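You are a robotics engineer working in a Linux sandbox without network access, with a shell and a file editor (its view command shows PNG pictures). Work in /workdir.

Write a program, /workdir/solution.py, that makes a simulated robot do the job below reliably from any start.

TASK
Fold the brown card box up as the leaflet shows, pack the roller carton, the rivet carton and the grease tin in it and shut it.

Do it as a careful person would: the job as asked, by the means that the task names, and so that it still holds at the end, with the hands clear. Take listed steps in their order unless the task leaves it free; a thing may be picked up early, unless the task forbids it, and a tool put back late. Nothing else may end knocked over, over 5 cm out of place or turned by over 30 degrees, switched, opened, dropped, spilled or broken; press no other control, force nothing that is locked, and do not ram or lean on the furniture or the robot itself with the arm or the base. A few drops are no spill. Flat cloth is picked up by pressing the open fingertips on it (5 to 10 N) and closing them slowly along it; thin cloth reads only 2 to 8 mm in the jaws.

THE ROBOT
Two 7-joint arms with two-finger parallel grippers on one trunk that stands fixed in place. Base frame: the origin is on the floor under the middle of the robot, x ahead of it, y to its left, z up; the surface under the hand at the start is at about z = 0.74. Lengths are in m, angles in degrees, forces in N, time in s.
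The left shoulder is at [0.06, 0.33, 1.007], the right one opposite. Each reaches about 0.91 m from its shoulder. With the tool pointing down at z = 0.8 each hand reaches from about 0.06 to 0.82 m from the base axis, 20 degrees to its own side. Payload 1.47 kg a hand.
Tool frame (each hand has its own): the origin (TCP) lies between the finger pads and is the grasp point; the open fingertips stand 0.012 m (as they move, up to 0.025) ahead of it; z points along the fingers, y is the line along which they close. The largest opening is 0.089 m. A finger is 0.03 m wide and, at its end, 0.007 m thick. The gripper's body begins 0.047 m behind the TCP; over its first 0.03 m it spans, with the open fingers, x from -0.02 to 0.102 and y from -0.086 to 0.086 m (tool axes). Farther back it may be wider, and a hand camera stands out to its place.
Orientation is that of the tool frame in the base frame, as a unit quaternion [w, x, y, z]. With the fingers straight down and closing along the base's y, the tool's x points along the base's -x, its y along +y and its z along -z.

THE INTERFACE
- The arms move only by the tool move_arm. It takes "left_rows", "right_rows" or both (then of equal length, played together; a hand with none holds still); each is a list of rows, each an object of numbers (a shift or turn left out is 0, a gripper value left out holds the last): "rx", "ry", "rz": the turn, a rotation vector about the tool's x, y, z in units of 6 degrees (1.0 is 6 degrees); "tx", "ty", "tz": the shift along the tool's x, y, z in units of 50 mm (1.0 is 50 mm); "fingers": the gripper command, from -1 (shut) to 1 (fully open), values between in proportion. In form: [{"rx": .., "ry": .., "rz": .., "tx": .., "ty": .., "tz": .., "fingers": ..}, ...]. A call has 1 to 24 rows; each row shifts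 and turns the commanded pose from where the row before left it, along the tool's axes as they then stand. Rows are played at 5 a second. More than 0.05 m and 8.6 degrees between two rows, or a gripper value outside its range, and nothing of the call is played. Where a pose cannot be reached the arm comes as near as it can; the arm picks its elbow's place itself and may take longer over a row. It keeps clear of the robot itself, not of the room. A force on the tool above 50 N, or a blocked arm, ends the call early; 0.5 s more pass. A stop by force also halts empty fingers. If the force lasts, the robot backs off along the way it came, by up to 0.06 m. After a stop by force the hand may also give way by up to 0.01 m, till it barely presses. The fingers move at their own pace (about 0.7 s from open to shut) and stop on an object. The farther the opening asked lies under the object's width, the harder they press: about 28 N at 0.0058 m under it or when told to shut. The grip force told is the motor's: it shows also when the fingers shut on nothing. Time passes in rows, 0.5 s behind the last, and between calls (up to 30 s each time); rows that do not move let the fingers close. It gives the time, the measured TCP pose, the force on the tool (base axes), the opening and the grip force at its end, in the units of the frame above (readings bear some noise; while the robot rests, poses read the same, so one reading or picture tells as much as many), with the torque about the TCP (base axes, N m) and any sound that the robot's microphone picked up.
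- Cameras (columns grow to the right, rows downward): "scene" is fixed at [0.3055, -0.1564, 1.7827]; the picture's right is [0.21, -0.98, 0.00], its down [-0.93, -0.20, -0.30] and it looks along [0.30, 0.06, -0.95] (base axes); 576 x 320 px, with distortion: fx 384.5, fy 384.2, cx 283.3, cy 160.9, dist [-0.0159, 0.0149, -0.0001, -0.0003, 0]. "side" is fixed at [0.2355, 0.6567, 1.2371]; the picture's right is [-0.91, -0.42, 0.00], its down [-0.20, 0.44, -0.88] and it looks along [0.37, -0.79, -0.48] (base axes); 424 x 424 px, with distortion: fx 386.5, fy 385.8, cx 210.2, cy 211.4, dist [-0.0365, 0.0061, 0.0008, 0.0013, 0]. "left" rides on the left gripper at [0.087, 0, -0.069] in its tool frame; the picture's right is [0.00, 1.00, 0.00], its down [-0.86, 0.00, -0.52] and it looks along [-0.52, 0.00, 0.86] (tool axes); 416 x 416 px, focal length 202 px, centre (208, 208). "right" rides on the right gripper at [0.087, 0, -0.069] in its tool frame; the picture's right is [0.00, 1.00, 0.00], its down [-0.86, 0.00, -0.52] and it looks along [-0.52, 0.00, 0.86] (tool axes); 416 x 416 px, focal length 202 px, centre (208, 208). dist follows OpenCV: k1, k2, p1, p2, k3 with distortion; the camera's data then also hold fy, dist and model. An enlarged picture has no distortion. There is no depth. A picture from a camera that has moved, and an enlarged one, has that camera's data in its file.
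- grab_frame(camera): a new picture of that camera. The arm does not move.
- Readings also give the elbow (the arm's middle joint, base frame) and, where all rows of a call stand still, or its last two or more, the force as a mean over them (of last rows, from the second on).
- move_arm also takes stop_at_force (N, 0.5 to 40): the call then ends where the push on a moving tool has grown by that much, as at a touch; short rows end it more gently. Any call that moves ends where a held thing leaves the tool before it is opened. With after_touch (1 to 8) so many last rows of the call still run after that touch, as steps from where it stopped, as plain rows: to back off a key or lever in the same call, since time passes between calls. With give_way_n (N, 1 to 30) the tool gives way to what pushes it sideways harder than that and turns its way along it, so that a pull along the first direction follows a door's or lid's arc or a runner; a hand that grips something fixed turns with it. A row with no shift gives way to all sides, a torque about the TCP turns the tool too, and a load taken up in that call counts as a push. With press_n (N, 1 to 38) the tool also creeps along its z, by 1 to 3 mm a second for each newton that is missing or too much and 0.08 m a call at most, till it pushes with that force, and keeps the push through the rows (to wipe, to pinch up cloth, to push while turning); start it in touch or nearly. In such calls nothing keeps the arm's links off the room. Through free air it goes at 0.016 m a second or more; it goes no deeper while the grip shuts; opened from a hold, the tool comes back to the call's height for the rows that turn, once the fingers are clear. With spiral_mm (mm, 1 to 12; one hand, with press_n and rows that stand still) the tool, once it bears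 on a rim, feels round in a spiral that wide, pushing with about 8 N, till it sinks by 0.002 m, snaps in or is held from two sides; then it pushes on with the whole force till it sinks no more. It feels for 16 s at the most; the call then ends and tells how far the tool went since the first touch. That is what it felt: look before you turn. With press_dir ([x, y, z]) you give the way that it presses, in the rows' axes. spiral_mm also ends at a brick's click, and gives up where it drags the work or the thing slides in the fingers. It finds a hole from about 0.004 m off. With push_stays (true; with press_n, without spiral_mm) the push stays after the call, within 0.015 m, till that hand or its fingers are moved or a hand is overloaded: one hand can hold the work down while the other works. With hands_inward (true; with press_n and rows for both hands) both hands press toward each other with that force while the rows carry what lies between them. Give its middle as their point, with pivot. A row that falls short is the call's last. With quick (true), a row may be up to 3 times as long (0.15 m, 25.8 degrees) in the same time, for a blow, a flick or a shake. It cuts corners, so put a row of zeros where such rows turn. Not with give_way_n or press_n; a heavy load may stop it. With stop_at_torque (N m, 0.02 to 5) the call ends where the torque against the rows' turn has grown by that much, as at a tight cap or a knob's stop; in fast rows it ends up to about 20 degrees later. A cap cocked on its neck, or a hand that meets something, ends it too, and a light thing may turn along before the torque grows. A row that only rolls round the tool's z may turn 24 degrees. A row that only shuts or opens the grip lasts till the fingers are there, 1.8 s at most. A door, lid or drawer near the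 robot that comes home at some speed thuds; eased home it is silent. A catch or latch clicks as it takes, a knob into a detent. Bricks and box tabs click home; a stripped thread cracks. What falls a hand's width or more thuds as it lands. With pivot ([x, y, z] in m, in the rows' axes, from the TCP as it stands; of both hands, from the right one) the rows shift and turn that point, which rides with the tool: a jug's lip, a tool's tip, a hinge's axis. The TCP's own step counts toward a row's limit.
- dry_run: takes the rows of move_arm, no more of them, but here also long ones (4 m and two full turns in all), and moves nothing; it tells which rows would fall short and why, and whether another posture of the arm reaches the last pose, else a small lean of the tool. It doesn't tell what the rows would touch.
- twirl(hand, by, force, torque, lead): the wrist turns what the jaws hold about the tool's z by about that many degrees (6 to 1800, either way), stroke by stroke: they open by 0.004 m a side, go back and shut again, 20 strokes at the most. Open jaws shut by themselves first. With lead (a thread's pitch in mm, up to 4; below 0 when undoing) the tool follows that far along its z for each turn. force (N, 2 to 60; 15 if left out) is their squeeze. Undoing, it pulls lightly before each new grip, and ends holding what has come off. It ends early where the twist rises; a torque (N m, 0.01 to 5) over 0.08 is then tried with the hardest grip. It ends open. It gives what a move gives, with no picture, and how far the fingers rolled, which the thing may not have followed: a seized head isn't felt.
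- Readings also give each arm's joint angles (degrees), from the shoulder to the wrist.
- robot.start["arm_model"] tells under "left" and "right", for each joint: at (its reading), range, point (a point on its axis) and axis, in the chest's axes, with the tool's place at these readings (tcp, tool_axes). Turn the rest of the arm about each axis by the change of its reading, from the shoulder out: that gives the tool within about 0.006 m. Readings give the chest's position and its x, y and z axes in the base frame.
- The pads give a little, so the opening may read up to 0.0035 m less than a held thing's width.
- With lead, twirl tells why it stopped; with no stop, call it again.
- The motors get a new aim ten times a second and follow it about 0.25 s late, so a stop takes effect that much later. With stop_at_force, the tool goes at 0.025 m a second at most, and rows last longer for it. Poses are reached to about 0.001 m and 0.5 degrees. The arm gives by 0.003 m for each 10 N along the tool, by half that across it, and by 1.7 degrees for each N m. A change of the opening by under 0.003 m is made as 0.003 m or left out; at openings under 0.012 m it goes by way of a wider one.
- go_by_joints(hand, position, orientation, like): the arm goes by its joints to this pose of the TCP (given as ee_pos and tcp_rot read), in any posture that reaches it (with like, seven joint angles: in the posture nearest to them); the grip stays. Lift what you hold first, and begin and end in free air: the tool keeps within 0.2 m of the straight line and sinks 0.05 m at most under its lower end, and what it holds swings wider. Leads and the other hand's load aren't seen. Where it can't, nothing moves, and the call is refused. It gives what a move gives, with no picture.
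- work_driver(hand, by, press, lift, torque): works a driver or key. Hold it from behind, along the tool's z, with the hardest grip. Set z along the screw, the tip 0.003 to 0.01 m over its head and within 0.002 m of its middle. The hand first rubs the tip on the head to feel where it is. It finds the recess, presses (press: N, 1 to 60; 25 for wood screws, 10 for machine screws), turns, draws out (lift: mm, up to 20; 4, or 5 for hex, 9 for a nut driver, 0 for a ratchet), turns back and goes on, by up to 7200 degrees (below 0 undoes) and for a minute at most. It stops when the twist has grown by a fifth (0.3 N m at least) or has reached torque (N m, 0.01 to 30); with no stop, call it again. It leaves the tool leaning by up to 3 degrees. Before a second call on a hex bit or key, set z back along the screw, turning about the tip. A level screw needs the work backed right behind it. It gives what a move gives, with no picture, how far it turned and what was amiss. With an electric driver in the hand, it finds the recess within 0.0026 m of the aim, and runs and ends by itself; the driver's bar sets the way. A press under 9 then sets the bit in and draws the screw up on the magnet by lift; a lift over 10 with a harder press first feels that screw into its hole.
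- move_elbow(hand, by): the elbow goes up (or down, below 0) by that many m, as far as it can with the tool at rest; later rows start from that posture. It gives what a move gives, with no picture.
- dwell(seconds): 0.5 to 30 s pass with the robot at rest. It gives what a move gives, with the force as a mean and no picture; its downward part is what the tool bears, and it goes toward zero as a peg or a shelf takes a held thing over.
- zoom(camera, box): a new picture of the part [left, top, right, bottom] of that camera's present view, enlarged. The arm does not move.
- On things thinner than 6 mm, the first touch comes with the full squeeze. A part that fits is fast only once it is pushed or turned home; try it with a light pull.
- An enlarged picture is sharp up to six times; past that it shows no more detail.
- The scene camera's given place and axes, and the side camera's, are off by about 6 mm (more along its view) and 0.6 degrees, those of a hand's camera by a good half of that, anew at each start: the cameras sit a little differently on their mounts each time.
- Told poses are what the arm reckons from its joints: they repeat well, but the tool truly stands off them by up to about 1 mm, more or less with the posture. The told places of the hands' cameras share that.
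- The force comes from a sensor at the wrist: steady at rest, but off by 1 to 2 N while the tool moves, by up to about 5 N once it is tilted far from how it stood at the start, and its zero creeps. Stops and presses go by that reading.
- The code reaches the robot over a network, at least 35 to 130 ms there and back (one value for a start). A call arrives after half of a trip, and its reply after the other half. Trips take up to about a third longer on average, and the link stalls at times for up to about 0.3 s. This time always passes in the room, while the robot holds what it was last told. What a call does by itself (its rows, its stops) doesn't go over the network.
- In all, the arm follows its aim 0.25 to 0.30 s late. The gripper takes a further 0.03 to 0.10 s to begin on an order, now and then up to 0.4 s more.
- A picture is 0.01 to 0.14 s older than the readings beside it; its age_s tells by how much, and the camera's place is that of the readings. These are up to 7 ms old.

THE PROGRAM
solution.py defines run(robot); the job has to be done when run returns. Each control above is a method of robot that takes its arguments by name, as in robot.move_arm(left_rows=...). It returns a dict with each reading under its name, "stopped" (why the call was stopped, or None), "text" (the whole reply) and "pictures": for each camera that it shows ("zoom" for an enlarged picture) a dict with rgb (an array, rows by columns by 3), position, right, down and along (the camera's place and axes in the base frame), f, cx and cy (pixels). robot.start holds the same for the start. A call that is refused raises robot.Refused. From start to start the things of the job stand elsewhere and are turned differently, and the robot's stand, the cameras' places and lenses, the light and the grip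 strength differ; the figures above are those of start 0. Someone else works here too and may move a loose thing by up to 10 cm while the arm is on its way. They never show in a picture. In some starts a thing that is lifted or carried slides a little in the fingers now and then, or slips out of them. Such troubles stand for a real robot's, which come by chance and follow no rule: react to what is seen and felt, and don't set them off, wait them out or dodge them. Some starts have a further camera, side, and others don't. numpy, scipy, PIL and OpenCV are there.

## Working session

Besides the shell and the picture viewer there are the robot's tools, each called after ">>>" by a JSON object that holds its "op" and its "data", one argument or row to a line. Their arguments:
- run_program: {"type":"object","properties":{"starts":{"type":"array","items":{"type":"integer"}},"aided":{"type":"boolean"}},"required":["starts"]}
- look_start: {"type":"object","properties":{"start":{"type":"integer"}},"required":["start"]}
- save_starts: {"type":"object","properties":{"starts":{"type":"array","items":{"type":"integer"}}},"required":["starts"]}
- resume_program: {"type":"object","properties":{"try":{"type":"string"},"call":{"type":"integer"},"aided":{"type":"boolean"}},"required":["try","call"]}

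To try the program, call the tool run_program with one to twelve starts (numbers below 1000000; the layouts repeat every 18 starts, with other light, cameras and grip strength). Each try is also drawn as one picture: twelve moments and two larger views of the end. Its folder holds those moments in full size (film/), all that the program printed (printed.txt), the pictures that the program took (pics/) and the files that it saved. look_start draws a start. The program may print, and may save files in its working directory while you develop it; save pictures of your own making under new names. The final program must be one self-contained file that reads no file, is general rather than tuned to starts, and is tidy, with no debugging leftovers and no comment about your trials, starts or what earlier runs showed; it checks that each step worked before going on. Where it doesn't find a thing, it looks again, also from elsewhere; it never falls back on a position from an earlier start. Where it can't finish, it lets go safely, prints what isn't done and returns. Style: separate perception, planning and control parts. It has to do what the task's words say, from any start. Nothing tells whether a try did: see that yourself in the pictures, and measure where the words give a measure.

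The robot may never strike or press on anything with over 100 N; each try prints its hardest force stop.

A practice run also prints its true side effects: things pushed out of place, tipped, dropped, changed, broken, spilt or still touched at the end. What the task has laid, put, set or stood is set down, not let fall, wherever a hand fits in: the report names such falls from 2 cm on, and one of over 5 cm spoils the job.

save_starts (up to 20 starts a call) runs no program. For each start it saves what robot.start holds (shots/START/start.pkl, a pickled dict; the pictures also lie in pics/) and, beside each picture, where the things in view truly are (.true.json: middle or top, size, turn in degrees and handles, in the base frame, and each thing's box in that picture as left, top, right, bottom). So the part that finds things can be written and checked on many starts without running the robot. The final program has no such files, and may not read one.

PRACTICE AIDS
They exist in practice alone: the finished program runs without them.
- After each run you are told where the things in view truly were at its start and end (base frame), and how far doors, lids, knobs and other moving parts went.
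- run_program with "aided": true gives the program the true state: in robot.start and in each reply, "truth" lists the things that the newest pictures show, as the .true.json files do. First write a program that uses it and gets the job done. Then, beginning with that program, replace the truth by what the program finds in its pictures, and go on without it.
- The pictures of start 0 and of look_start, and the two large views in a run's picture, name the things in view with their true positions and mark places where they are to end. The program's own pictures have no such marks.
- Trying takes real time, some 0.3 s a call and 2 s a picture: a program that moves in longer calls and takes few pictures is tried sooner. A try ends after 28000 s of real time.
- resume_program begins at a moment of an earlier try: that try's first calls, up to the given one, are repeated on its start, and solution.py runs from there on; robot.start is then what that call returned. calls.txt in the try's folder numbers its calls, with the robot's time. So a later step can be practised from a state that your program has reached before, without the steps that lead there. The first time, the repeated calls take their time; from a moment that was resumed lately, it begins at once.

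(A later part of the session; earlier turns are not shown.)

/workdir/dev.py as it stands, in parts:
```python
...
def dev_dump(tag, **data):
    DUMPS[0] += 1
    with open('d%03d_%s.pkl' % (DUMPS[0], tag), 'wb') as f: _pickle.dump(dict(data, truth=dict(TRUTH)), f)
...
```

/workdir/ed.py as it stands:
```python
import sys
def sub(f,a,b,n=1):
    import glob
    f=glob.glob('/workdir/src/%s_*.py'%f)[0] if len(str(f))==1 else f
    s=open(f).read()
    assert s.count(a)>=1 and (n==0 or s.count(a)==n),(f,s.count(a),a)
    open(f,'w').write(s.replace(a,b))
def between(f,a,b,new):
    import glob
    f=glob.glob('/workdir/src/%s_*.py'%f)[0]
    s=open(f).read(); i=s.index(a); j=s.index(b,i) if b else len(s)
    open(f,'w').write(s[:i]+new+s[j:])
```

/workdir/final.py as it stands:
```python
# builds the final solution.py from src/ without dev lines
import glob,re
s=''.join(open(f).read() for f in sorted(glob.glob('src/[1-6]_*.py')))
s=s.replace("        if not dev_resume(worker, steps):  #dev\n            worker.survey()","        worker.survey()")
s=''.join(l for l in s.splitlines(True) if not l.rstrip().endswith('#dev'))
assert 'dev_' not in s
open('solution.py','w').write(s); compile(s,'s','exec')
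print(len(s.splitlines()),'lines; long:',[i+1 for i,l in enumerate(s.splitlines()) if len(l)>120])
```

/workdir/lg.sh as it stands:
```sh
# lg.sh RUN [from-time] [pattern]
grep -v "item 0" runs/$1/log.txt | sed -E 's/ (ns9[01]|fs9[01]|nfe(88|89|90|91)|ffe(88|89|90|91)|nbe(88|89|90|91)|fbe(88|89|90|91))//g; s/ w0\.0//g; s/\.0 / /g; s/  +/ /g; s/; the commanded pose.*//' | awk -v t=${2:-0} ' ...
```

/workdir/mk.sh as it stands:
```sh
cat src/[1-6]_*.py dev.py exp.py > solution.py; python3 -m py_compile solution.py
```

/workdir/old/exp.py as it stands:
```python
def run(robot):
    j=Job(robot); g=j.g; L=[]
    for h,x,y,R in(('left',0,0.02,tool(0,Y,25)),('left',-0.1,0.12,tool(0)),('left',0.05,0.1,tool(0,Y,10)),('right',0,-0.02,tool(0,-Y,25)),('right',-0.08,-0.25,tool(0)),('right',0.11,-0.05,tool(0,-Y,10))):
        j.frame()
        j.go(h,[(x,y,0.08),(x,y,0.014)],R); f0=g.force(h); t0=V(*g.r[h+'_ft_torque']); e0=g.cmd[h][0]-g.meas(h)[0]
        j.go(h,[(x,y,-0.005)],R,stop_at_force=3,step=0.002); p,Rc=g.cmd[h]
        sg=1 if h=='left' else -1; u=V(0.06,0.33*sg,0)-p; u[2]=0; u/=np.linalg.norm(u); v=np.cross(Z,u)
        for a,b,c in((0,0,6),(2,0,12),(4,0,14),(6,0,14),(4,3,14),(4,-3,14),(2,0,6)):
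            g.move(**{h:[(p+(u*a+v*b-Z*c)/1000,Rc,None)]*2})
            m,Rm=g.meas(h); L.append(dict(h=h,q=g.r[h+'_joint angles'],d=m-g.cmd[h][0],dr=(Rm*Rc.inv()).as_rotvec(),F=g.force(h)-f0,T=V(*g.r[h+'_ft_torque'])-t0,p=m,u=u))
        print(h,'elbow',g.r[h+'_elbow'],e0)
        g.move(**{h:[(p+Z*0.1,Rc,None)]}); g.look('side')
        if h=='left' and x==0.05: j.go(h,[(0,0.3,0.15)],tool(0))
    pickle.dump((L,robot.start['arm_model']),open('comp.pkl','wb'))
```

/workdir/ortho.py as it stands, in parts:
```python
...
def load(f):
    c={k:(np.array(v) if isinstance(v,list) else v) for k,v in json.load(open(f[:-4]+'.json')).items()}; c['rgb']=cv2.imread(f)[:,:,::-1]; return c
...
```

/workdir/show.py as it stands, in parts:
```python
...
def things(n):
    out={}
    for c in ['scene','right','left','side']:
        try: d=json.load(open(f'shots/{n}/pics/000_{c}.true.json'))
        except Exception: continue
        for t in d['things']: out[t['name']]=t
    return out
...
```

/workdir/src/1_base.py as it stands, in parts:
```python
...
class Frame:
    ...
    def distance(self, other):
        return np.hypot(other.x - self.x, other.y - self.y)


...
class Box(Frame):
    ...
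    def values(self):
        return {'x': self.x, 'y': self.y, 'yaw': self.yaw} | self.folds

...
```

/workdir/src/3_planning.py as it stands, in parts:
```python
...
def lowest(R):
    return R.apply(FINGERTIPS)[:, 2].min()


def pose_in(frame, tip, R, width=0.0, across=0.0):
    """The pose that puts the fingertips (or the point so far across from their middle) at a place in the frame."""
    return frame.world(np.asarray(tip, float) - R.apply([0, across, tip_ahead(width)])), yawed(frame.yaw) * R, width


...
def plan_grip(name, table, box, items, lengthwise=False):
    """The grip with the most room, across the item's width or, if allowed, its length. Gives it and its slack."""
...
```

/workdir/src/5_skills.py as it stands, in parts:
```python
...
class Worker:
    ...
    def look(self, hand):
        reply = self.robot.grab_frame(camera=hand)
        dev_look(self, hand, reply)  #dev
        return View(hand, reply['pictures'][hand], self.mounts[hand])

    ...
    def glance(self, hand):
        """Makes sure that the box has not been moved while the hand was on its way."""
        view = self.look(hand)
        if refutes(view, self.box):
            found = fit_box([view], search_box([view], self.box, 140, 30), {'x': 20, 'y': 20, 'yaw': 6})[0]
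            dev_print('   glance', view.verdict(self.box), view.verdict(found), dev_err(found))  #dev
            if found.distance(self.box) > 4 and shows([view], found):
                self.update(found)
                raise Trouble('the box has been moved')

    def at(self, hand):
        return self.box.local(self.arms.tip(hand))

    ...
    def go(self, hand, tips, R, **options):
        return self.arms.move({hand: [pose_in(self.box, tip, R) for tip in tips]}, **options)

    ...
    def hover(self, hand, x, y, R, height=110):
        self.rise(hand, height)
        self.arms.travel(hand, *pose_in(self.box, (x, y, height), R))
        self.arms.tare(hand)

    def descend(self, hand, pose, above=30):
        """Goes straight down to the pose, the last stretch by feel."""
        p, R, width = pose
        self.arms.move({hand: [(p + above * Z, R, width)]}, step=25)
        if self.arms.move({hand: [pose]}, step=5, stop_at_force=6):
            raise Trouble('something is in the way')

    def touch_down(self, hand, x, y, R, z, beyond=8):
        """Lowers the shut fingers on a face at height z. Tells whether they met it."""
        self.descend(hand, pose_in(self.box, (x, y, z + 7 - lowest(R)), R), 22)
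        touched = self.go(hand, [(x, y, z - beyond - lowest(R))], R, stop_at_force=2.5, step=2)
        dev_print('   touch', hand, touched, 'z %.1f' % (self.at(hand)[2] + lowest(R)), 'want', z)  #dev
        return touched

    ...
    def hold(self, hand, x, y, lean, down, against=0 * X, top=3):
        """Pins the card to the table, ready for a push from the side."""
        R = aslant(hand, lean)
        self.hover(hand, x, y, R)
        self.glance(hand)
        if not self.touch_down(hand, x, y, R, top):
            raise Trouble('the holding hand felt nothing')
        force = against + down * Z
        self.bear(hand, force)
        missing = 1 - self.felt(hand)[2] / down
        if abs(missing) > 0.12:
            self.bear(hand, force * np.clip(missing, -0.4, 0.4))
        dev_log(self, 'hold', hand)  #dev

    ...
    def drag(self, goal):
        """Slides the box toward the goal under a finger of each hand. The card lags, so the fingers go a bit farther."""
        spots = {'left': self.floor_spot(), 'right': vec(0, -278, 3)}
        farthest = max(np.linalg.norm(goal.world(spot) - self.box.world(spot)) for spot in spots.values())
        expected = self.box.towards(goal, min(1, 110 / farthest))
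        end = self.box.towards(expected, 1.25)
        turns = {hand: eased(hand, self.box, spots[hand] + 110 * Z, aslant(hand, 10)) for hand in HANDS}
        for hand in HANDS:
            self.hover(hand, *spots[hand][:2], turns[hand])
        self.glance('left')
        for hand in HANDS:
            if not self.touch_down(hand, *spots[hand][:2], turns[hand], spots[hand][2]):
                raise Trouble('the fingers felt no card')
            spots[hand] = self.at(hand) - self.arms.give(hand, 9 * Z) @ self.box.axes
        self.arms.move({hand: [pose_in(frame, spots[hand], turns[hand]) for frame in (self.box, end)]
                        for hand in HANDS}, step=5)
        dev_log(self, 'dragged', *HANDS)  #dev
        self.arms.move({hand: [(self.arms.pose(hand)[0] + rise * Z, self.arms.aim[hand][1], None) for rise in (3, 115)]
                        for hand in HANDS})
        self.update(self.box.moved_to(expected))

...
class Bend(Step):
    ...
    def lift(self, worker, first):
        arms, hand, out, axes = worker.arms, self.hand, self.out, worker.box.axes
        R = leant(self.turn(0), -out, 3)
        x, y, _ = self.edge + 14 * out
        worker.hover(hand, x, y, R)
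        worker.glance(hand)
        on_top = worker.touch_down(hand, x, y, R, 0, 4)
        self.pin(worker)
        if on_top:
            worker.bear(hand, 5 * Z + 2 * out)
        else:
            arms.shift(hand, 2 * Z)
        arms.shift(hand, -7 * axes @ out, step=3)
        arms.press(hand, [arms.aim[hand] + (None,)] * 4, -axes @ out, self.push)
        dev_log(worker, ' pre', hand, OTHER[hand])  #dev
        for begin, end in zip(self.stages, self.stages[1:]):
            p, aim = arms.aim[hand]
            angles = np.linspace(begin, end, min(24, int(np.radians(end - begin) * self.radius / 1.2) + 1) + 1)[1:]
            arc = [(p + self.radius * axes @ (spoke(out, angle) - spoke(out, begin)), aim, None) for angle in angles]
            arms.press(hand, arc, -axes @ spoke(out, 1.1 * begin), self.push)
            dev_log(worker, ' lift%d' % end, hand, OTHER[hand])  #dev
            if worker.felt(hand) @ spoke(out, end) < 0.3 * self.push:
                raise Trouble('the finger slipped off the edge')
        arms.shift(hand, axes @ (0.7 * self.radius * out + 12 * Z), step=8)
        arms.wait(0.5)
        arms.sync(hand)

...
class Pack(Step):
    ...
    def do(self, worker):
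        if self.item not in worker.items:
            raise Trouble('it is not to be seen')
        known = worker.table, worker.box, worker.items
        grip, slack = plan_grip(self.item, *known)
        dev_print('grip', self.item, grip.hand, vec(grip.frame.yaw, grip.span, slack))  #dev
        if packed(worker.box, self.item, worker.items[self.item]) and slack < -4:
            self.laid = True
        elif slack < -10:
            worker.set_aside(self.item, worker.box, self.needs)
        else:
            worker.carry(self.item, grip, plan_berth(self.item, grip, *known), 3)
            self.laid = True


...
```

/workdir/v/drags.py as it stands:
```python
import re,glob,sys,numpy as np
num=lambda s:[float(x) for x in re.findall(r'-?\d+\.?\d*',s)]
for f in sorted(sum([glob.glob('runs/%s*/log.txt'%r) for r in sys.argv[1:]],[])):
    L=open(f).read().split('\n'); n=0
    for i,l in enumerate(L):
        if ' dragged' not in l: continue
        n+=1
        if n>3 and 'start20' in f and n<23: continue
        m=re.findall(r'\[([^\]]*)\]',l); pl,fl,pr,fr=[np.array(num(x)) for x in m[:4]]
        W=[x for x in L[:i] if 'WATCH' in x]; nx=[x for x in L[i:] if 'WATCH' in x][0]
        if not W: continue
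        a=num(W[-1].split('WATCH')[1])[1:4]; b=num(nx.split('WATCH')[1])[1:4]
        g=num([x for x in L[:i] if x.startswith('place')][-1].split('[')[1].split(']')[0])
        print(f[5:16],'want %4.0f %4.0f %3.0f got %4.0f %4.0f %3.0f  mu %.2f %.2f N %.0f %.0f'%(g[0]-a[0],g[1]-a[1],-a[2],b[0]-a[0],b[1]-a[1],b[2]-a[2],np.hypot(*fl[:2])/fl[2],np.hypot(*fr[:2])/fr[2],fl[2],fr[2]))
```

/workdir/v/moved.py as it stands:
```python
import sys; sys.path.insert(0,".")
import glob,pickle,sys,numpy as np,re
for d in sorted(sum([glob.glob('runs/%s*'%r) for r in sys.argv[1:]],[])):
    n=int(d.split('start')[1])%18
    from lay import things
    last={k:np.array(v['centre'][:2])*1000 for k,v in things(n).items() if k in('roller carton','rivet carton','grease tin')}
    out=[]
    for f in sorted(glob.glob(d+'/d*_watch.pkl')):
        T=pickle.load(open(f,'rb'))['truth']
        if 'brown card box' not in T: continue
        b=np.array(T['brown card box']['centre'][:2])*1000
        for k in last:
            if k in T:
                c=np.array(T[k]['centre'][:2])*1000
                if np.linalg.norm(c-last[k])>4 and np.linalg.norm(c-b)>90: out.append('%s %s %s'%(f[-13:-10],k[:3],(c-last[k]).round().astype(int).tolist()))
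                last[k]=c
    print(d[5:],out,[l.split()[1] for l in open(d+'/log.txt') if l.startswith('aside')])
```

>>> {"op": "run_program", "data": {
  "starts": [32,33,34,35,37,59],
  "aided": true
}}

```text
start 32: the program ran to its end; ended at 1011 s after 556 calls; force stops 0; side effects: none; picture: runs/052_start32/film.png
truly, at the start (base frame, m): brown card box middle [0.466, -0.02, 0.741], turned 179.0 degrees; roller carton middle [0.488, 0.237, 0.75], turned 129.0 degrees; brown card box inside top [0.466, -0.021, 0.743], turned 179.0 degrees; rivet carton middle [0.604, 0.211, 0.748], turned 4.0 degrees; grease tin middle [0.569, -0.472, 0.748], turned -10.0 degrees; brown card box lid middle [0.461, -0.251, 0.741], turned to 0.0 degrees (shut 90.0, open 0.0); brown card box right lid wing middle [0.358, -0.252, 0.741], turned to 0.0 degrees (shut 90.0, open 0.0); brown card box back wall middle [0.464, -0.138, 0.741], turned to -0.0 degrees (shut 90.0, open 0.0); brown card box right back ear middle [0.351, -0.135, 0.741], turned to 0.0 degrees (shut 90.0, open 0.0); brown card box left lid wing middle [0.564, -0.257, 0.741], turned to 0.0 degrees (shut 90.0, open 0.0); brown card box lid flap middle [0.459, -0.359, 0.741], turned to 0.0 degrees (shut 90.0, open 0.0); brown card box left back ear middle [0.577, -0.14, 0.741], turned to 0.0 degrees (shut 90.0, open 0.0); brown card box right front ear middle [0.356, 0.1, 0.741], turned to -0.0 degrees (shut 90.0, open 0.0); brown card box right side middle [0.353, -0.017, 0.741], turned to 0.0 degrees (shut 90.0, open 0.0); brown card box wall top middle [0.47, 0.128, 0.741], turned to -0.0 degrees (shut 90.0, open 0.0); brown card box front wall middle [0.469, 0.099, 0.741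], turned to -0.0 degrees (shut 90.0, open 0.0)
truly, at the end (base frame, m): brown card box middle [0.493, -0.032, 0.741], turned -179.0 degrees; roller carton middle [0.492, -0.077, 0.753], turned -179.0 degrees; brown card box inside top [0.493, -0.033, 0.743], turned -179.0 degrees; rivet carton middle [0.455, 0.001, 0.751], turned 1.0 degrees; grease tin middle [0.533, -0.004, 0.751], turned -9.0 degrees; brown card box wall top middle [0.491, 0.057, 0.795], turned to 83.5 degrees (shut 90.0, open 0.0); brown card box lid flap middle [0.491, 0.048, 0.771], turned to 87.1 degrees (shut 90.0, open 0.0); brown card box front wall middle [0.491, 0.06, 0.768], turned to 89.5 degrees (shut 90.0, open 0.0); brown card box inner wall middle [0.491, 0.053, 0.769], turned to 95.6 degrees (shut 90.0, open 0.0); brown card box lid middle [0.493, -0.039, 0.794], turned to 92.7 degrees (shut 90.0, open 0.0); brown card box right front ear middle [0.434, 0.056, 0.768], turned to 89.6 degrees (shut 90.0, open 0.0); brown card box left front ear middle [0.548, 0.058, 0.768], turned to 89.6 degrees (shut 90.0, open 0.0); brown card box right lid wing middle [0.413, -0.037, 0.773], turned to 95.6 degrees (shut 90.0, open 0.0); brown card box left lid wing middle [0.572, -0.034, 0.773], turned to 97.3 degrees (shut 90.0, open 0.0); brown card box back wall middle [0.495, -0.124, 0.768], turned to 87.7 degrees (shut 90.0, open 0.0); brown card box right side middle [0.407, -0.033, 0.768], turned to 90.4 degrees (shut 90.0, open 0.0)
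truly, parts that move: brown card box lid turns from 90 (shut) to 0 (open) degrees: 0 at the start, -0.8 to 92.7 on the way, 92.7 at the end; brown card box right lid wing turns from 90 (shut) to 0 (open) degrees: 0 at the start, 0 to 160.4 on the way, 95.6 at the end; brown card box back wall turns from 90 (shut) to 0 (open) degrees: -0 at the start, -0.1 to 90.5 on the way, 87.7 at the end; brown card box right back ear turns from 90 (shut) to 0 (open) degrees: 0 at the start, -35.1 to 153 on the way, 89.3 at the end; brown card box left lid wing turns from 90 (shut) to 0 (open) degrees: 0 at the start, 0 to 162.6 on the way, 97.3 at the end; brown card box lid flap turns from 90 (shut) to 0 (open) degrees: 0 at the start, 0 to 132.5 on the way, 87.1 at the end; brown card box left back ear turns from 90 (shut) to 0 (open) degrees: 0 at the start, -34.9 to 153 on the way, 89.2 at the end; brown card box right front ear turns from 90 (shut) to 0 (open) degrees: -0 at the start, -35.2 to 152.9 on the way, 89.6 at the end
The box is folded, packed and shut.

start 33: the program ran to its end; ended at 976 s after 543 calls; force stops 0; side effects: none; picture: runs/052_start33/film.png
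truly, at the start (base frame, m): brown card box middle [0.542, 0.094, 0.741], turned 171.0 degrees; roller carton middle [0.755, 0.258, 0.75], turned 66.0 degrees; brown card box inside top [0.542, 0.092, 0.743], turned 171.0 degrees; rivet carton middle [0.467, 0.348, 0.748], turned 129.0 degrees; grease tin middle [0.502, -0.332, 0.748], turned -179.0 degrees; brown card box inner wall middle [0.568, 0.27, 0.741], turned to -0.0 degrees (shut 90.0, open 0.0); brown card box wall top middle [0.564, 0.241, 0.741], turned to -0.0 degrees (shut 90.0, open 0.0); brown card box front wall middle [0.56, 0.211, 0.741], turned to -0.0 degrees (shut 90.0, open 0.0); brown card box left front ear middle [0.671, 0.194, 0.741], turned to -0.0 degrees (shut 90.0, open 0.0); brown card box right front ear middle [0.448, 0.227, 0.741], turned to -0.0 degrees (shut 90.0, open 0.0); brown card box right lid wing middle [0.406, -0.123, 0.741], turned to 0.0 degrees (shut 90.0, open 0.0); brown card box right back ear middle [0.413, -0.006, 0.741], turned to 0.0 degrees (shut 90.0, open 0.0); brown card box lid middle [0.508, -0.135, 0.741], turned to 0.0 degrees (shut 90.0, open 0.0); green tray middle [0.673, 0.567, 0.752], turned -90.0 degrees; brown card box back wall middle [0.525, -0.023, 0.741], turned to -0.0 degrees (shut 90.0, open 0.0); brown card box left side middle [0.654, 0.077, 0.741], turned to 0.0 degrees (shut 90.0, open 0.0)
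truly, at the end (base frame, m): brown card box middle [0.498, 0.09, 0.741], turned 176.0 degrees; roller carton middle [0.493, 0.045, 0.753], turned -5.0 degrees; brown card box inside top [0.497, 0.088, 0.743], turned 176.0 degrees; rivet carton middle [0.463, 0.124, 0.751], turned 175.0 degrees; grease tin middle [0.539, 0.114, 0.751], turned 177.0 degrees; brown card box wall top middle [0.504, 0.178, 0.795], turned to 85.5 degrees (shut 90.0, open 0.0); brown card box lid flap middle [0.504, 0.17, 0.772], turned to 87.2 degrees (shut 90.0, open 0.0); brown card box front wall middle [0.505, 0.181, 0.768], turned to 89.5 degrees (shut 90.0, open 0.0); brown card box inner wall middle [0.504, 0.174, 0.769], turned to 93.7 degrees (shut 90.0, open 0.0); brown card box right front ear middle [0.447, 0.182, 0.768], turned to 89.6 degrees (shut 90.0, open 0.0); brown card box lid middle [0.497, 0.083, 0.794], turned to 92.6 degrees (shut 90.0, open 0.0); brown card box left front ear middle [0.562, 0.173, 0.768], turned to 89.6 degrees (shut 90.0, open 0.0); brown card box right lid wing middle [0.418, 0.092, 0.773], turned to 96.2 degrees (shut 90.0, open 0.0); brown card box left lid wing middle [0.576, 0.08, 0.774], turned to 99.1 degrees (shut 90.0, open 0.0); brown card box right side middle [0.411, 0.096, 0.768], turned to 90.0 degrees (shut 90.0, open 0.0); brown card box back wall middle [0.49, -0.003, 0.768], turned to 87.7 degrees (shut 90.0, open 0.0)
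truly, parts that move: brown card box inner wall turns from 90 (shut) to 0 (open) degrees: -0 at the start, -1 to 108.8 on the way, 93.7 at the end; brown card box wall top turns from 90 (shut) to 0 (open) degrees: -0 at the start, -0 to 153.1 on the way, 85.5 at the end; brown card box front wall turns from 90 (shut) to 0 (open) degrees: -0 at the start, -0.1 to 89.9 on the way, 89.5 at the end; brown card box left front ear turns from 90 (shut) to 0 (open) degrees: -0 at the start, -31 to 153.6 on the way, 89.6 at the end; brown card box right front ear turns from 90 (shut) to 0 (open) degrees: -0 at the start, -42.8 to 150.3 on the way, 89.6 at the end; brown card box right lid wing turns from 90 (shut) to 0 (open) degrees: 0 at the start, -0.3 to 160.6 on the way, 96.2 at the end; brown card box right back ear turns from 90 (shut) to 0 (open) degrees: 0 at the start, -42.8 to 153.6 on the way, 89 at the end; brown card box lid turns from 90 (shut) to 0 (open) degrees: 0 at the start, -0.8 to 92.6 on the way, 92.6 at the end
The box is folded, packed and shut.

start 34: the program ran to its end; ended at 1011 s after 558 calls; force stops 0; side effects: none; picture: runs/052_start34/film.png
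truly, at the start (base frame, m): brown card box middle [0.544, 0.086, 0.741], turned -178.0 degrees; roller carton middle [0.494, 0.382, 0.75], turned -102.0 degrees; brown card box inside top [0.544, 0.084, 0.743], turned -178.0 degrees; rivet carton middle [0.756, 0.304, 0.748], turned -128.0 degrees; grease tin middle [0.552, -0.372, 0.748], turned 0.0 degrees; brown card box right back ear middle [0.436, -0.036, 0.741], turned to 0.0 degrees (shut 90.0, open 0.0); brown card box right lid wing middle [0.45, -0.153, 0.741], turned to 0.0 degrees (shut 90.0, open 0.0); brown card box back wall middle [0.549, -0.032, 0.741], turned to -0.0 degrees (shut 90.0, open 0.0); brown card box lid middle [0.553, -0.145, 0.741], turned to 0.0 degrees (shut 90.0, open 0.0); brown card box right side middle [0.431, 0.082, 0.741], turned to -0.0 degrees (shut 90.0, open 0.0); brown card box left back ear middle [0.662, -0.027, 0.741], turned to 0.0 degrees (shut 90.0, open 0.0); brown card box lid flap middle [0.557, -0.254, 0.741], turned to 0.0 degrees (shut 90.0, open 0.0); brown card box left lid wing middle [0.656, -0.145, 0.741], turned to 0.0 degrees (shut 90.0, open 0.0); brown card box right front ear middle [0.427, 0.199, 0.741], turned to -0.0 degrees (shut 90.0, open 0.0); brown card box inner wall middle [0.538, 0.263, 0.741], turned to -0.0 degrees (shut 90.0, open 0.0); brown card box left side middle [0.657, 0.09, 0.741], turned to 0.0 degrees (shut 90.0, open 0.0)
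truly, at the end (base frame, m): brown card box middle [0.54, 0.061, 0.741], turned -179.0 degrees; roller carton middle [0.541, 0.014, 0.753], turned -179.0 degrees; brown card box inside top [0.54, 0.059, 0.743], turned -179.0 degrees; rivet carton middle [0.505, 0.09, 0.751], turned -179.0 degrees; grease tin middle [0.583, 0.089, 0.751], turned 1.0 degrees; brown card box wall top middle [0.539, 0.15, 0.795], turned to 85.5 degrees (shut 90.0, open 0.0); brown card box lid flap middle [0.539, 0.141, 0.77], turned to 86.8 degrees (shut 90.0, open 0.0); brown card box front wall middle [0.539, 0.153, 0.768], turned to 89.5 degrees (shut 90.0, open 0.0); brown card box inner wall middle [0.539, 0.146, 0.769], turned to 93.8 degrees (shut 90.0, open 0.0); brown card box left front ear middle [0.596, 0.15, 0.768], turned to 89.6 degrees (shut 90.0, open 0.0); brown card box lid middle [0.54, 0.054, 0.793], turned to 93.0 degrees (shut 90.0, open 0.0); brown card box right front ear middle [0.481, 0.149, 0.768], turned to 89.6 degrees (shut 90.0, open 0.0); brown card box left lid wing middle [0.619, 0.058, 0.773], turned to 99.2 degrees (shut 90.0, open 0.0); brown card box right lid wing middle [0.46, 0.056, 0.773], turned to 96.3 degrees (shut 90.0, open 0.0); brown card box back wall middle [0.541, -0.032, 0.768], turned to 87.7 degrees (shut 90.0, open 0.0); brown card box left side middle [0.626, 0.062, 0.768], turned to 90.1 degrees (shut 90.0, open 0.0)
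truly, parts that move: brown card box right back ear turns from 90 (shut) to 0 (open) degrees: 0 at the start, -27.9 to 153.4 on the way, 90 at the end; brown card box right lid wing turns from 90 (shut) to 0 (open) degrees: 0 at the start, -4.2 to 161.1 on the way, 96.3 at the end; brown card box back wall turns from 90 (shut) to 0 (open) degrees: -0 at the start, -0.1 to 87.7 on the way, 87.7 at the end; brown card box lid turns from 90 (shut) to 0 (open) degrees: 0 at the start, -0.9 to 93 on the way, 93 at the end; brown card box right side turns from 90 (shut) to 0 (open) degrees: -0 at the start, -3.6 to 146.8 on the way, 89.5 at the end; brown card box left back ear turns from 90 (shut) to 0 (open) degrees: 0 at the start, -54.9 to 150.6 on the way, 87.9 at the end; brown card box lid flap turns from 90 (shut) to 0 (open) degrees: 0 at the start, 0 to 130.6 on the way, 86.8 at the end; brown card box left lid wing turns from 90 (shut) to 0 (open) degrees: 0 at the start, 0 to 165.5 on the way, 99.2 at the end
pack the roller carton: it slipped out of the fingers
The box is folded, packed and shut.

start 35: the program ran to its end; ended at 1020 s after 580 calls; force stops 0; side effects: none; picture: runs/052_start35/film.png
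truly, at the start (base frame, m): brown card box middle [0.564, 0.074, 0.741], turned 173.0 degrees; roller carton middle [0.493, 0.349, 0.75], turned 32.0 degrees; brown card box inside top [0.564, 0.072, 0.743], turned 173.0 degrees; rivet carton middle [0.677, 0.382, 0.748], turned 156.0 degrees; grease tin middle [0.605, -0.341, 0.748], turned -31.0 degrees; brown card box right front ear middle [0.466, 0.204, 0.741], turned to -0.0 degrees (shut 90.0, open 0.0); brown card box inner wall middle [0.586, 0.25, 0.741], turned to -0.0 degrees (shut 90.0, open 0.0); brown card box right back ear middle [0.437, -0.029, 0.741], turned to 0.0 degrees (shut 90.0, open 0.0); brown card box back wall middle [0.549, -0.044, 0.741], turned to -0.0 degrees (shut 90.0, open 0.0); brown card box right lid wing middle [0.433, -0.146, 0.741], turned to 0.0 degrees (shut 90.0, open 0.0); brown card box lid middle [0.535, -0.156, 0.741], turned to 0.0 degrees (shut 90.0, open 0.0); brown card box wall top middle [0.582, 0.221, 0.741], turned to -0.0 degrees (shut 90.0, open 0.0); brown card box front wall middle [0.579, 0.191, 0.741], turned to -0.0 degrees (shut 90.0, open 0.0); brown card box right side middle [0.452, 0.088, 0.741], turned to -0.0 degrees (shut 90.0, open 0.0); brown card box left lid wing middle [0.637, -0.172, 0.741], turned to 0.0 degrees (shut 90.0, open 0.0); brown card box left back ear middle [0.661, -0.057, 0.741], turned to 0.0 degrees (shut 90.0, open 0.0)
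truly, at the end (base frame, m): brown card box middle [0.542, 0.07, 0.741], turned -180.0 degrees; roller carton middle [0.543, 0.025, 0.753], turned 0.0 degrees; brown card box inside top [0.542, 0.068, 0.743], turned -180.0 degrees; rivet carton middle [0.506, 0.103, 0.751], turned -180.0 degrees; grease tin middle [0.585, 0.097, 0.751], turned -28.0 degrees; brown card box wall top middle [0.541, 0.158, 0.795], turned to 85.3 degrees (shut 90.0, open 0.0); brown card box lid flap middle [0.541, 0.15, 0.772], turned to 87.4 degrees (shut 90.0, open 0.0); brown card box front wall middle [0.541, 0.161, 0.768], turned to 89.5 degrees (shut 90.0, open 0.0); brown card box inner wall middle [0.541, 0.154, 0.769], turned to 93.9 degrees (shut 90.0, open 0.0); brown card box lid middle [0.542, 0.062, 0.794], turned to 92.4 degrees (shut 90.0, open 0.0); brown card box left front ear middle [0.599, 0.158, 0.768], turned to 89.6 degrees (shut 90.0, open 0.0); brown card box right front ear middle [0.484, 0.157, 0.768], turned to 89.6 degrees (shut 90.0, open 0.0); brown card box left lid wing middle [0.622, 0.067, 0.774], turned to 96.5 degrees (shut 90.0, open 0.0); brown card box right lid wing middle [0.462, 0.065, 0.774], turned to 95.8 degrees (shut 90.0, open 0.0); brown card box back wall middle [0.543, -0.023, 0.768], turned to 87.6 degrees (shut 90.0, open 0.0); brown card box left side middle [0.629, 0.07, 0.768], turned to 89.5 degrees (shut 90.0, open 0.0)
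truly, parts that move: brown card box right front ear turns from 90 (shut) to 0 (open) degrees: -0 at the start, -48.7 to 151.5 on the way, 89.6 at the end; brown card box inner wall turns from 90 (shut) to 0 (open) degrees: -0 at the start, -1.1 to 106.9 on the way, 93.9 at the end; brown card box right back ear turns from 90 (shut) to 0 (open) degrees: 0 at the start, -48.6 to 150.9 on the way, 87.8 at the end; brown card box back wall turns from 90 (shut) to 0 (open) degrees: -0 at the start, -0.2 to 90.5 on the way, 87.6 at the end; brown card box right lid wing turns from 90 (shut) to 0 (open) degrees: 0 at the start, -4.2 to 161.2 on the way, 95.8 at the end; brown card box lid turns from 90 (shut) to 0 (open) degrees: 0 at the start, -0.8 to 92.4 on the way, 92.4 at the end; brown card box wall top turns from 90 (shut) to 0 (open) degrees: -0 at the start, -0 to 152.9 on the way, 85.3 at the end; brown card box front wall turns from 90 (shut) to 0 (open) degrees: -0 at the start, -0.1 to 89.9 on the way, 89.5 at the end
pack the grease tin: the grip on the grease tin missed
pack the grease tin: the grease tin is not where it was
The box is folded, packed and shut.

start 37: the program ran to its end; ended at 1041 s after 571 calls; force stops 0; side effects: none; picture: runs/052_start37/film.png
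truly, at the start (base frame, m): brown card box middle [0.563, -0.026, 0.741], turned 170.0 degrees; roller carton middle [0.571, 0.241, 0.75], turned -168.0 degrees; brown card box inside top [0.563, -0.028, 0.743], turned 170.0 degrees; rivet carton middle [0.468, 0.246, 0.748], turned -22.0 degrees; grease tin middle [0.745, -0.481, 0.748], turned 49.0 degrees; brown card box right lid wing middle [0.419, -0.239, 0.741], turned to 0.0 degrees (shut 90.0, open 0.0); brown card box right back ear middle [0.431, -0.122, 0.741], turned to 0.0 degrees (shut 90.0, open 0.0); brown card box right front ear middle [0.473, 0.11, 0.741], turned to -0.0 degrees (shut 90.0, open 0.0); brown card box lid middle [0.521, -0.254, 0.741], turned to 0.0 degrees (shut 90.0, open 0.0); brown card box back wall middle [0.542, -0.143, 0.741], turned to -0.0 degrees (shut 90.0, open 0.0); brown card box right side middle [0.452, -0.006, 0.741], turned to -0.0 degrees (shut 90.0, open 0.0); brown card box wall top middle [0.59, 0.119, 0.741], turned to -0.0 degrees (shut 90.0, open 0.0); brown card box front wall middle [0.584, 0.09, 0.741], turned to -0.0 degrees (shut 90.0, open 0.0); brown card box inner wall middle [0.595, 0.148, 0.741], turned to -0.0 degrees (shut 90.0, open 0.0); brown card box lid flap middle [0.502, -0.36, 0.741], turned to 0.0 degrees (shut 90.0, open 0.0); brown card box left lid wing middle [0.622, -0.276, 0.741], turned to 0.0 degrees (shut 90.0, open 0.0)
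truly, at the end (base frame, m): brown card box middle [0.583, 0.048, 0.741], turned 179.0 degrees; roller carton middle [0.582, 0.002, 0.753], turned 179.0 degrees; brown card box inside top [0.583, 0.047, 0.743], turned 179.0 degrees; rivet carton middle [0.547, 0.081, 0.751], turned -1.0 degrees; grease tin middle [0.625, 0.075, 0.751], turned 62.0 degrees; brown card box wall top middle [0.585, 0.137, 0.795], turned to 86.8 degrees (shut 90.0, open 0.0); brown card box lid flap middle [0.585, 0.128, 0.771], turned to 87.1 degrees (shut 90.0, open 0.0); brown card box front wall middle [0.585, 0.14, 0.768], turned to 89.5 degrees (shut 90.0, open 0.0); brown card box inner wall middle [0.585, 0.133, 0.769], turned to 92.4 degrees (shut 90.0, open 0.0); brown card box right front ear middle [0.528, 0.138, 0.768], turned to 89.6 degrees (shut 90.0, open 0.0); brown card box lid middle [0.583, 0.041, 0.794], turned to 92.7 degrees (shut 90.0, open 0.0); brown card box left front ear middle [0.642, 0.135, 0.768], turned to 89.6 degrees (shut 90.0, open 0.0); brown card box right lid wing middle [0.503, 0.046, 0.773], turned to 96.1 degrees (shut 90.0, open 0.0); brown card box left lid wing middle [0.662, 0.043, 0.773], turned to 97.6 degrees (shut 90.0, open 0.0); brown card box right side middle [0.496, 0.05, 0.768], turned to 89.5 degrees (shut 90.0, open 0.0); brown card box back wall middle [0.581, -0.044, 0.768], turned to 87.7 degrees (shut 90.0, open 0.0)
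truly, parts that move: brown card box right lid wing turns from 90 (shut) to 0 (open) degrees: 0 at the start, 0 to 160.4 on the way, 96.1 at the end; brown card box right back ear turns from 90 (shut) to 0 (open) degrees: 0 at the start, -27.9 to 152 on the way, 89.1 at the end; brown card box right front ear turns from 90 (shut) to 0 (open) degrees: -0 at the start, -27.9 to 151.5 on the way, 89.6 at the end; brown card box lid turns from 90 (shut) to 0 (open) degrees: 0 at the start, -0.8 to 92.7 on the way, 92.7 at the end; brown card box back wall turns from 90 (shut) to 0 (open) degrees: -0 at the start, -0.1 to 87.7 on the way, 87.7 at the end; brown card box right side turns from 90 (shut) to 0 (open) degrees: -0 at the start, -0.2 to 146.8 on the way, 89.5 at the end; brown card box wall top turns from 90 (shut) to 0 (open) degrees: -0 at the start, -0 to 152.5 on the way, 86.8 at the end; brown card box front wall turns from 90 (shut) to 0 (open) degrees: -0 at the start, -0.1 to 89.9 on the way, 89.5 at the end
The box is folded, packed and shut.

start 59: the program ran to its end; ended at 987 s after 542 calls; force stops 0; side effects: none; picture: runs/052_start59/film.png
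truly, at the start (base frame, m): brown card box middle [0.597, 0.117, 0.741], turned -174.0 degrees; roller carton middle [0.753, 0.33, 0.75], turned -77.0 degrees; brown card box inside top [0.598, 0.115, 0.743], turned -174.0 degrees; rivet carton middle [0.657, 0.366, 0.748], turned -15.0 degrees; grease tin middle [0.74, -0.352, 0.748], turned -153.0 degrees; brown card box inner wall middle [0.579, 0.294, 0.741], turned to -0.0 degrees (shut 90.0, open 0.0); brown card box right front ear middle [0.473, 0.222, 0.741], turned to -0.0 degrees (shut 90.0, open 0.0); brown card box wall top middle [0.582, 0.264, 0.741], turned to -0.0 degrees (shut 90.0, open 0.0); brown card box front wall middle [0.585, 0.235, 0.741], turned to -0.0 degrees (shut 90.0, open 0.0); brown card box right side middle [0.485, 0.105, 0.741], turned to 0.0 degrees (shut 90.0, open 0.0); brown card box left front ear middle [0.697, 0.246, 0.741], turned to -0.0 degrees (shut 90.0, open 0.0); brown card box right back ear middle [0.498, -0.012, 0.741], turned to 0.0 degrees (shut 90.0, open 0.0); brown card box right lid wing middle [0.52, -0.127, 0.741], turned to 0.0 degrees (shut 90.0, open 0.0); brown card box left side middle [0.71, 0.129, 0.741], turned to 0.0 degrees (shut 90.0, open 0.0); green tray middle [0.723, 0.567, 0.752], turned -90.0 degrees; brown card box lid middle [0.622, -0.113, 0.741], turned to 0.0 degrees (shut 90.0, open 0.0)
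truly, at the end (base frame, m): brown card box middle [0.531, 0.012, 0.741], turned 180.0 degrees; roller carton middle [0.533, -0.032, 0.753], turned -1.0 degrees; brown card box inside top [0.531, 0.01, 0.743], turned 180.0 degrees; rivet carton middle [0.496, 0.045, 0.751], turned -1.0 degrees; grease tin middle [0.57, 0.039, 0.751], turned -168.0 degrees; brown card box wall top middle [0.531, 0.101, 0.795], turned to 88.0 degrees (shut 90.0, open 0.0); brown card box lid flap middle [0.531, 0.092, 0.772], turned to 87.2 degrees (shut 90.0, open 0.0); brown card box front wall middle [0.531, 0.104, 0.768], turned to 89.5 degrees (shut 90.0, open 0.0); brown card box inner wall middle [0.531, 0.097, 0.769], turned to 91.2 degrees (shut 90.0, open 0.0); brown card box lid middle [0.531, 0.005, 0.794], turned to 92.6 degrees (shut 90.0, open 0.0); brown card box right front ear middle [0.474, 0.101, 0.768], turned to 89.6 degrees (shut 90.0, open 0.0); brown card box left front ear middle [0.589, 0.1, 0.768], turned to 89.6 degrees (shut 90.0, open 0.0); brown card box left lid wing middle [0.61, 0.008, 0.773], turned to 97.5 degrees (shut 90.0, open 0.0); brown card box right lid wing middle [0.451, 0.009, 0.773], turned to 96.0 degrees (shut 90.0, open 0.0); brown card box back wall middle [0.53, -0.081, 0.768], turned to 87.7 degrees (shut 90.0, open 0.0); brown card box right side middle [0.444, 0.013, 0.768], turned to 89.8 degrees (shut 90.0, open 0.0)
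truly, parts that move: brown card box inner wall turns from 90 (shut) to 0 (open) degrees: -0 at the start, -1 to 106.8 on the way, 91.2 at the end; brown card box right front ear turns from 90 (shut) to 0 (open) degrees: -0 at the start, -37.7 to 151.5 on the way, 89.6 at the end; brown card box wall top turns from 90 (shut) to 0 (open) degrees: -0 at the start, -0 to 151.7 on the way, 88 at the end; brown card box front wall turns from 90 (shut) to 0 (open) degrees: -0 at the start, -0.1 to 89.7 on the way, 89.5 at the end; brown card box right side turns from 90 (shut) to 0 (open) degrees: 0 at the start, -0.3 to 149.1 on the way, 89.8 at the end; brown card box left front ear turns from 90 (shut) to 0 (open) degrees: -0 at the start, -37.1 to 151.9 on the way, 89.6 at the end; brown card box right back ear turns from 90 (shut) to 0 (open) degrees: 0 at the start, -37.6 to 151.8 on the way, 88.5 at the end; brown card box right lid wing turns from 90 (shut) to 0 (open) degrees: 0 at the start, -0.4 to 161.8 on the way, 96 at the end
The box is folded, packed and shut.
```

```bash
cd /workdir; python3 v/moved.py 052; grep -A40 "pack the grease" runs/052_start35/log.txt | sed -E 's/ (ns|fs|nfe|ffe|nbe|fbe|fw|wt|iw|flap|nw|fwg)[0-9]+//g; s/  +/ /g' | cut -c1-120 | head -34; sh lg.sh 052_start34 0 "left the|grip l|down" | cut -c1-100
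```

```text
052_start32 [] []
052_start33 ['001 riv [161, 6]'] ['rivet']
052_start34 ['013 rol [28, -152]'] []
052_start35 ['015 gre [57, -11]'] []
052_start37 ['006 rol [64, 17]', '015 gre [-55, 55]'] ['grease']
052_start59 [] []
804.5 ==== pack the grease tin
place 23.0 None None []
grip grease tin right [-30. 50. 16.3]
 item 0 1.52 50 [ 604.5 -340.8 0. ]
817.8 grip r [ 58.2 -411.2 2.3] F[ 0.2 -0. -0.3] w0.0 T 542.0 69.0 y1.0
TROUBLE the grip on the grease tin missed
826.7 WATCH 15 542.3 69.8 y0.5 [324. 4.] E 0.3 0.8 y-0.5 nbe+2
 item 0 1.24 80 [542.7 26.8 0. ]
 item 0 1.86 60 [506. 104.5 0. ]
 item 0 0.00 50 None
 item 0 0.72 50 [ 486.5 -236.8 0. ]
826.7 ==== pack the grease tin
place 23.0 None None []
grip grease tin right [-30. 50. 16.9]
 item 0 0.77 50 [ 662.5 -351.8 0. ]
TROUBLE the grease tin is not where it was
842.6 WATCH 16 542.5 69.8 y0.5 [321. 2.] E 0.5 0.8 y-0.5 nbe+3
 item 0 1.16 80 [542.9 26.8 0. ]
 item 0 1.87 60 [506.2 104.5 2. ]
 item 0 0.71 50 [ 486.5 -236.2 0. ]
842.6 ==== pack the grease tin
 item 0 1.53 80 [542.9 25.8 0. ]
 item 0 1.81 60 [506.2 103.5 0. ]
 item 0 1.58 50 [ 662.5 -352.2 0. ]
place 23.0 None None []
grip grease tin right [ 0. 50. 28.6]
 item 0 1.37 50 [ 662.5 -352.2 0. ]
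880.5 grip r [ 117.3 -423.2 3.9] F[-0.1 0. 0.1] w49.1 T 542.0 69.0 y1.0
895.1 down r [43.9 27. 7. ] F[-0.5 -0.2 0.3] w49.1 T 542.0 69.0 y1.0
904.5 WATCH 17 542.4 69.6 y0.5 [321. 1.] E 0.4 0.6 y-0.5 nbe+3
 item 0 1.13 80 [542.8 25.6 0. ]
 item 0 1.92 60 [506.2 104.3 0. ]
 item 0 1.26 50 [586.2 96.9 0. ]
904.5 ==== crease the back wall
439.6 grip l [ -0.2 143.6 30.1] F[-0.5 1.7 2.9] w2.6 T 510 65 y-1 ns88 wt94
 >> 497.4 stopped in row 5 (left hand): the held thing left the tool
778.8 grip l [-42.1 319.9 3.5] F[ 0.1 -0.1 0. ] w50.5 T 539 63 y1 fw90 wt85 iw94 flap78 nw96 fwg99
 >> 782.9 stopped in row 18 (left hand): the held thing left the tool
803.5 grip l [-15.9 168.5 4.3] F[-0.1 -0.1 0.1] w50.5 T 539 63 y1 ns89 fw90 wt85 iw94 flap78 nw96 fw
814.1 down l [ -0.2 -45.2 7.6] F[-0.3 0. 0.1] w50.5 T 539 63 y1 ns89 fw90 wt85 iw94
834.2 grip l [219.9 236.8 7.6] F[0.5 0.2 2.3] w39.9 T 539 63 y1 fw90 wt85 iw94 flap78 nw96 fwg99
847.1 down l [-36.5 30.8 11. ] F[ 0.2 -0.2 0.1] w39.9 T 539 63 y1 ns89 fw90 wt85 iw94 flap78
883.4 down r [44.1 28.1 7. ] F[0. 0.1 0.1] w49.5 T 539 63 y1 ns89 fw90 wt85 iw94
```

```bash
cd /workdir; sh lg.sh 052_start37 290 | sed -E 's/ (ns|fs|nfe|ffe|nbe|fbe|fw|wt|iw|flap|nw|fwg)[0-9]+//g' | awk '/WATCH 4/{f=1} /WATCH 7/{f=0} f' | cut -c1-130; sh lg.sh 052_start37 760 "grip|aside|place|down"| cut -c1-70; python3 - <<'E'
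import pickle
for k in (4,5,6,7):
    T=pickle.load(open('runs/052_start37/d%03d_watch.pkl'%k,'rb'))['truth']; print(k,T['roller carton']['centre'],T['roller carton']['yaw'],'roller carton' in T['seen'])
E
```

```text
place 39 None None []
grip roller carton left [12. 50. 31.9]
797.1 grip l [ 47.4 211.2 3.7] F[-0.3 0.2 0.1] w50 T 583 49 y-1 fw90 w
809.3 down l [ 0.8 -45.4 6.9] F[-0.4 0.1 0.3] w50 T 583 49 y-1 fw90 wt
place 39 None None []
grip rivet carton left [-22. 40. 30.8]
831.8 grip l [-117. 194.7 4.2] F[0.3 0.4 0.2] w40 T 583 49 y-1 fw90 wt
842.1 down l [-34.5 31.9 7.1] F[0.1 0.2 0.1] w40 T 583 49 y-1 fw90 wt8
place 39 None None []
grip grease tin right [-15. 50. -13.7]
aside grease tin right [-15. 50. -13.7]
863.8 grip r [ 174.4 -525.3 7.9] F[ 0.2 -0.3 0. ] w49.2 T 583 49 y-1 f
873.3 down r [ 118.1 -471.7 7.8] F[ 0.3 -0.2 0.4] w49.2 T 583 49 y-1 f
place 39 None None []
grip grease tin right [ 0. 50. 14.]
897.2 grip r [ 117.9 -471.8 3.9] F[ 0.2 -0.1 0.2] w49.2 T 583 49 y-1 f
912.1 down r [41.2 27.5 7. ] F[0.2 0.1 0.3] w49.2 T 583 49 y-1 fw90 wt
place 68 None None []
944.9 grip r [ 0.1 -321. 20.2] F[-0.1 0.4 2.8] w3.2 T 583 49 y-1 fw90 
place 68 None None []
4 [0.571, 0.241, 0.75] -168.0 True
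5 [0.571, 0.241, 0.75] -168.0 True
6 [0.635, 0.258, 0.75] -168.0 True
7 [0.635, 0.258, 0.75] -168.0 True
```

```bash
cd /workdir; sh lg.sh 052_start37 | sed -E 's/ (ns|fs|nfe|ffe|nbe|fbe|fw|wt|iw|flap|nw|fwg)[0-9]+//g' | awk '/WATCH 5 /{f=1} /WATCH 7 /{f=0} f' | cut -c1-130; cat runs/052_start37/printed.txt
```

```text
370.9 WATCH 5 535.2 -37.4 y-4.4 [376. 3.] E 0.2 -0.4 y-0.4 nfe+2
370.9 ==== fold the wall top
place 45 None None []
 touch left True z 0.2 want 0
 touch right True z 4.2 want 3
391.3 hold r [ 14.9 -38.1 8.7] F[-1.6 -6.8 28. ] T 535 -37 y-4
394.7 pre l [ 44.3 211.6 0.2] F[-1.8 7.7 6.5] r [ 14.9 -38. 8.7] F[-1.2 -6.6 27.9] T 535 -37 y-4
398.2 lift15 l [ 44.1 210.1 12.3] F[1.7 9.2 0.5] r [ 14.9 -38. 8.7] F[-1.5 -6.6 28. ] T 535 -37 y-4
401.6 lift30 l [ 44.3 205.4 28.5] F[0.7 9.3 1.8] r [ 14.9 -38. 8.7] F[-1.4 -6.5 28.2] T 535 -37 y-4
404.4 lift42 l [ 44.2 198.4 40.8] F[-0.1 8.5 2.8] r [ 15. -37.9 8.7] F[-1.1 -6.5 27.7] T 535 -37 y-4
408 lift58 l [ 44.5 180.8 52.7] F[-2. 6.5 6. ] r [ 15. -38. 8.7] F[-1.2 -6.5 27.9] T 535 -37 y-4
418 swept l [ 0.6 111.7 18.2] F[0.2 2.1 1.7] T 535 -37 y-4
434.6 held l [ 0. 111.6 17.5] F[0.4 0.8 2.2] T 535 -37 y-4
447.2 WATCH 6 534.9 -36.8 y-4.4 [360. 3.] E 0.9 0.2 y-0.4 nfe+2
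447.2 ==== crease the front wall
place 45 None None []
 touch right True z 4.2 want 3
463 hold r [ 13.3 -39.9 8.8] F[-0.9 1.1 19.1] T 534 -37 y-4
469.4 grip l [ -0.1 142.8 29.7] F[-1. 0.5 3.5] w2.7 T 534 -37 y-4
474.8 swung l [ -0.4 113.5 64.4] F[-0.4 2.1 -1. ] w2.7 T 534 -37 y-4
The box is folded, packed and shut.
```

```bash
cd /workdir
cat > v/e4.py <<'E'
import sys; sys.path.insert(0,'.')
from ed import *
sub(5,"""        self.hover(hand, x, y, R)
        self.glance(hand)
        if not self.touch_down""","""        self.hover(hand, x, y, R)
        if not self.touch_down""")
sub(5,"""        self.glance('left')
""","")
sub(5,"""        worker.hover(hand, x, y, R)
        worker.glance(hand)
""","""        worker.hover(hand, x, y, R)
""")
sub(5,"""        self.descend(hand, pose_in(self.box, (x, y, z + 7 - lowest(R)), R), 22)
        touched = self.go(hand, [(x, y, z - beyond - lowest(R))], R, stop_at_force=2.5, step=2)
""","""        self.glance(hand)
        self.descend(hand, pose_in(self.box, (x, y, z + 7 - lowest(R)), R), 22)
        touched = self.go(hand, [(x, y, z - beyond - lowest(R))], R, stop_at_force=2.5, step=2)
        self.glance(hand)
""")
sub(5,"""        view = self.look(hand)
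        if refutes""","""        view = self.look(hand)
        dev_dump('glance', pic=PICS[hand], hand=hand, mount=self.mounts[hand], box=self.box.values(), z=self.at(hand)[2])  #dev
        if refutes""")
sub(5,"found.distance(self.box) > 4 and","found.distance(self.box) > 10 and")
sub(5,"""        elif slack < -10:
""","""        elif slack < -10 and plan_grip(self.item, *known, lengthwise=True)[1] > slack + 5:
""")
E
python3 v/e4.py; sh mk.sh; for d in runs/05[012]*; do python3 - $d <<'E'
import sys,re
sys.path.insert(0,'.')
from lay import things
d=sys.argv[1]; L=open(d+'/log.txt').read().split('\n'); b=things(int(d.split('start')[1])%18)['brown card box']
i=[k for k,l in enumerate(L) if 'dragged' in l or ' hold ' in l][0]
p=[l for l in L[:i] if l.startswith('place')][-1]
print(d[5:],[round(x*1000) for x in b['centre'][:2]],round((b['yaw']%360)-180),p[:26],'->',L[i].split(' T ')[1][:20])
E
done
```

```text
050_start19 [563, -26] -10 place 6.0 None None [] -> 563.0 -27.0 y-10.0 
050_start20 [586, -12] -18 place -21.0 [525.9   3.3]  -> 577.0 -3.0 y-14.0 
050_start21 [653, 30] -16 place -67.0 [534.   15.6]  -> 587.0 18.0 y-10.0 
050_start22 [616, 7] -13 place -31.0 [531.3   6.5]  -> 551.0 5.0 y-6.0 
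050_start24 [522, 143] -20 place 11.0 [481.8 103.5] [ -> 495.0 103.0 y-5.0 
050_start41 [597, 117] 6 place -102.0 [529.3  21.3] -> 559.0 50.0 y2.0 
051_start25 [548, -13] -11 place -29.0 [480.6 -12. ]  -> 508.0 -12.0 y-5.0 
051_start26 [499, 29] -16 place -23.0 [427.2  -7.1]  -> 450.0 -14.0 y-4.0 
051_start27 [555, -36] 7 place -47.0 [462.7 -74.5]  -> 489.0 -71.0 y0.0 
051_start28 [452, -34] -16 place 9.0 [431.7 -13.9] [3 -> 448.0 -15.0 y-3.0 
051_start30 [614, -85] -1 place -68.0 [526.6 -14.3]  -> 536.0 -17.0 y-1.0 
051_start38 [586, -12] -18 place -21.0 [526.8   2.5]  -> 563.0 3.0 y-6.0 
052_start32 [466, -20] -1 place -5.0 [433.7 -18. ] [ -> 443.0 -21.0 y-1.0 
052_start33 [542, 94] -9 place -24.0 [478.9  94.2]  -> 501.0 94.0 y-5.0 
052_start34 [544, 86] 2 place -30.0 [503.1  63.1]  -> 509.0 63.0 y-1.0 
052_start35 [564, 74] -7 place -23.0 [500.5  65.2]  -> 514.0 62.0 y-3.0 
052_start37 [563, -26] -10 place 6.0 None None [] -> 563.0 -27.0 y-10.0 
052_start59 [597, 117] 6 place -103.0 [525.5  16.7] -> 549.0 30.0 y-1.0 
```

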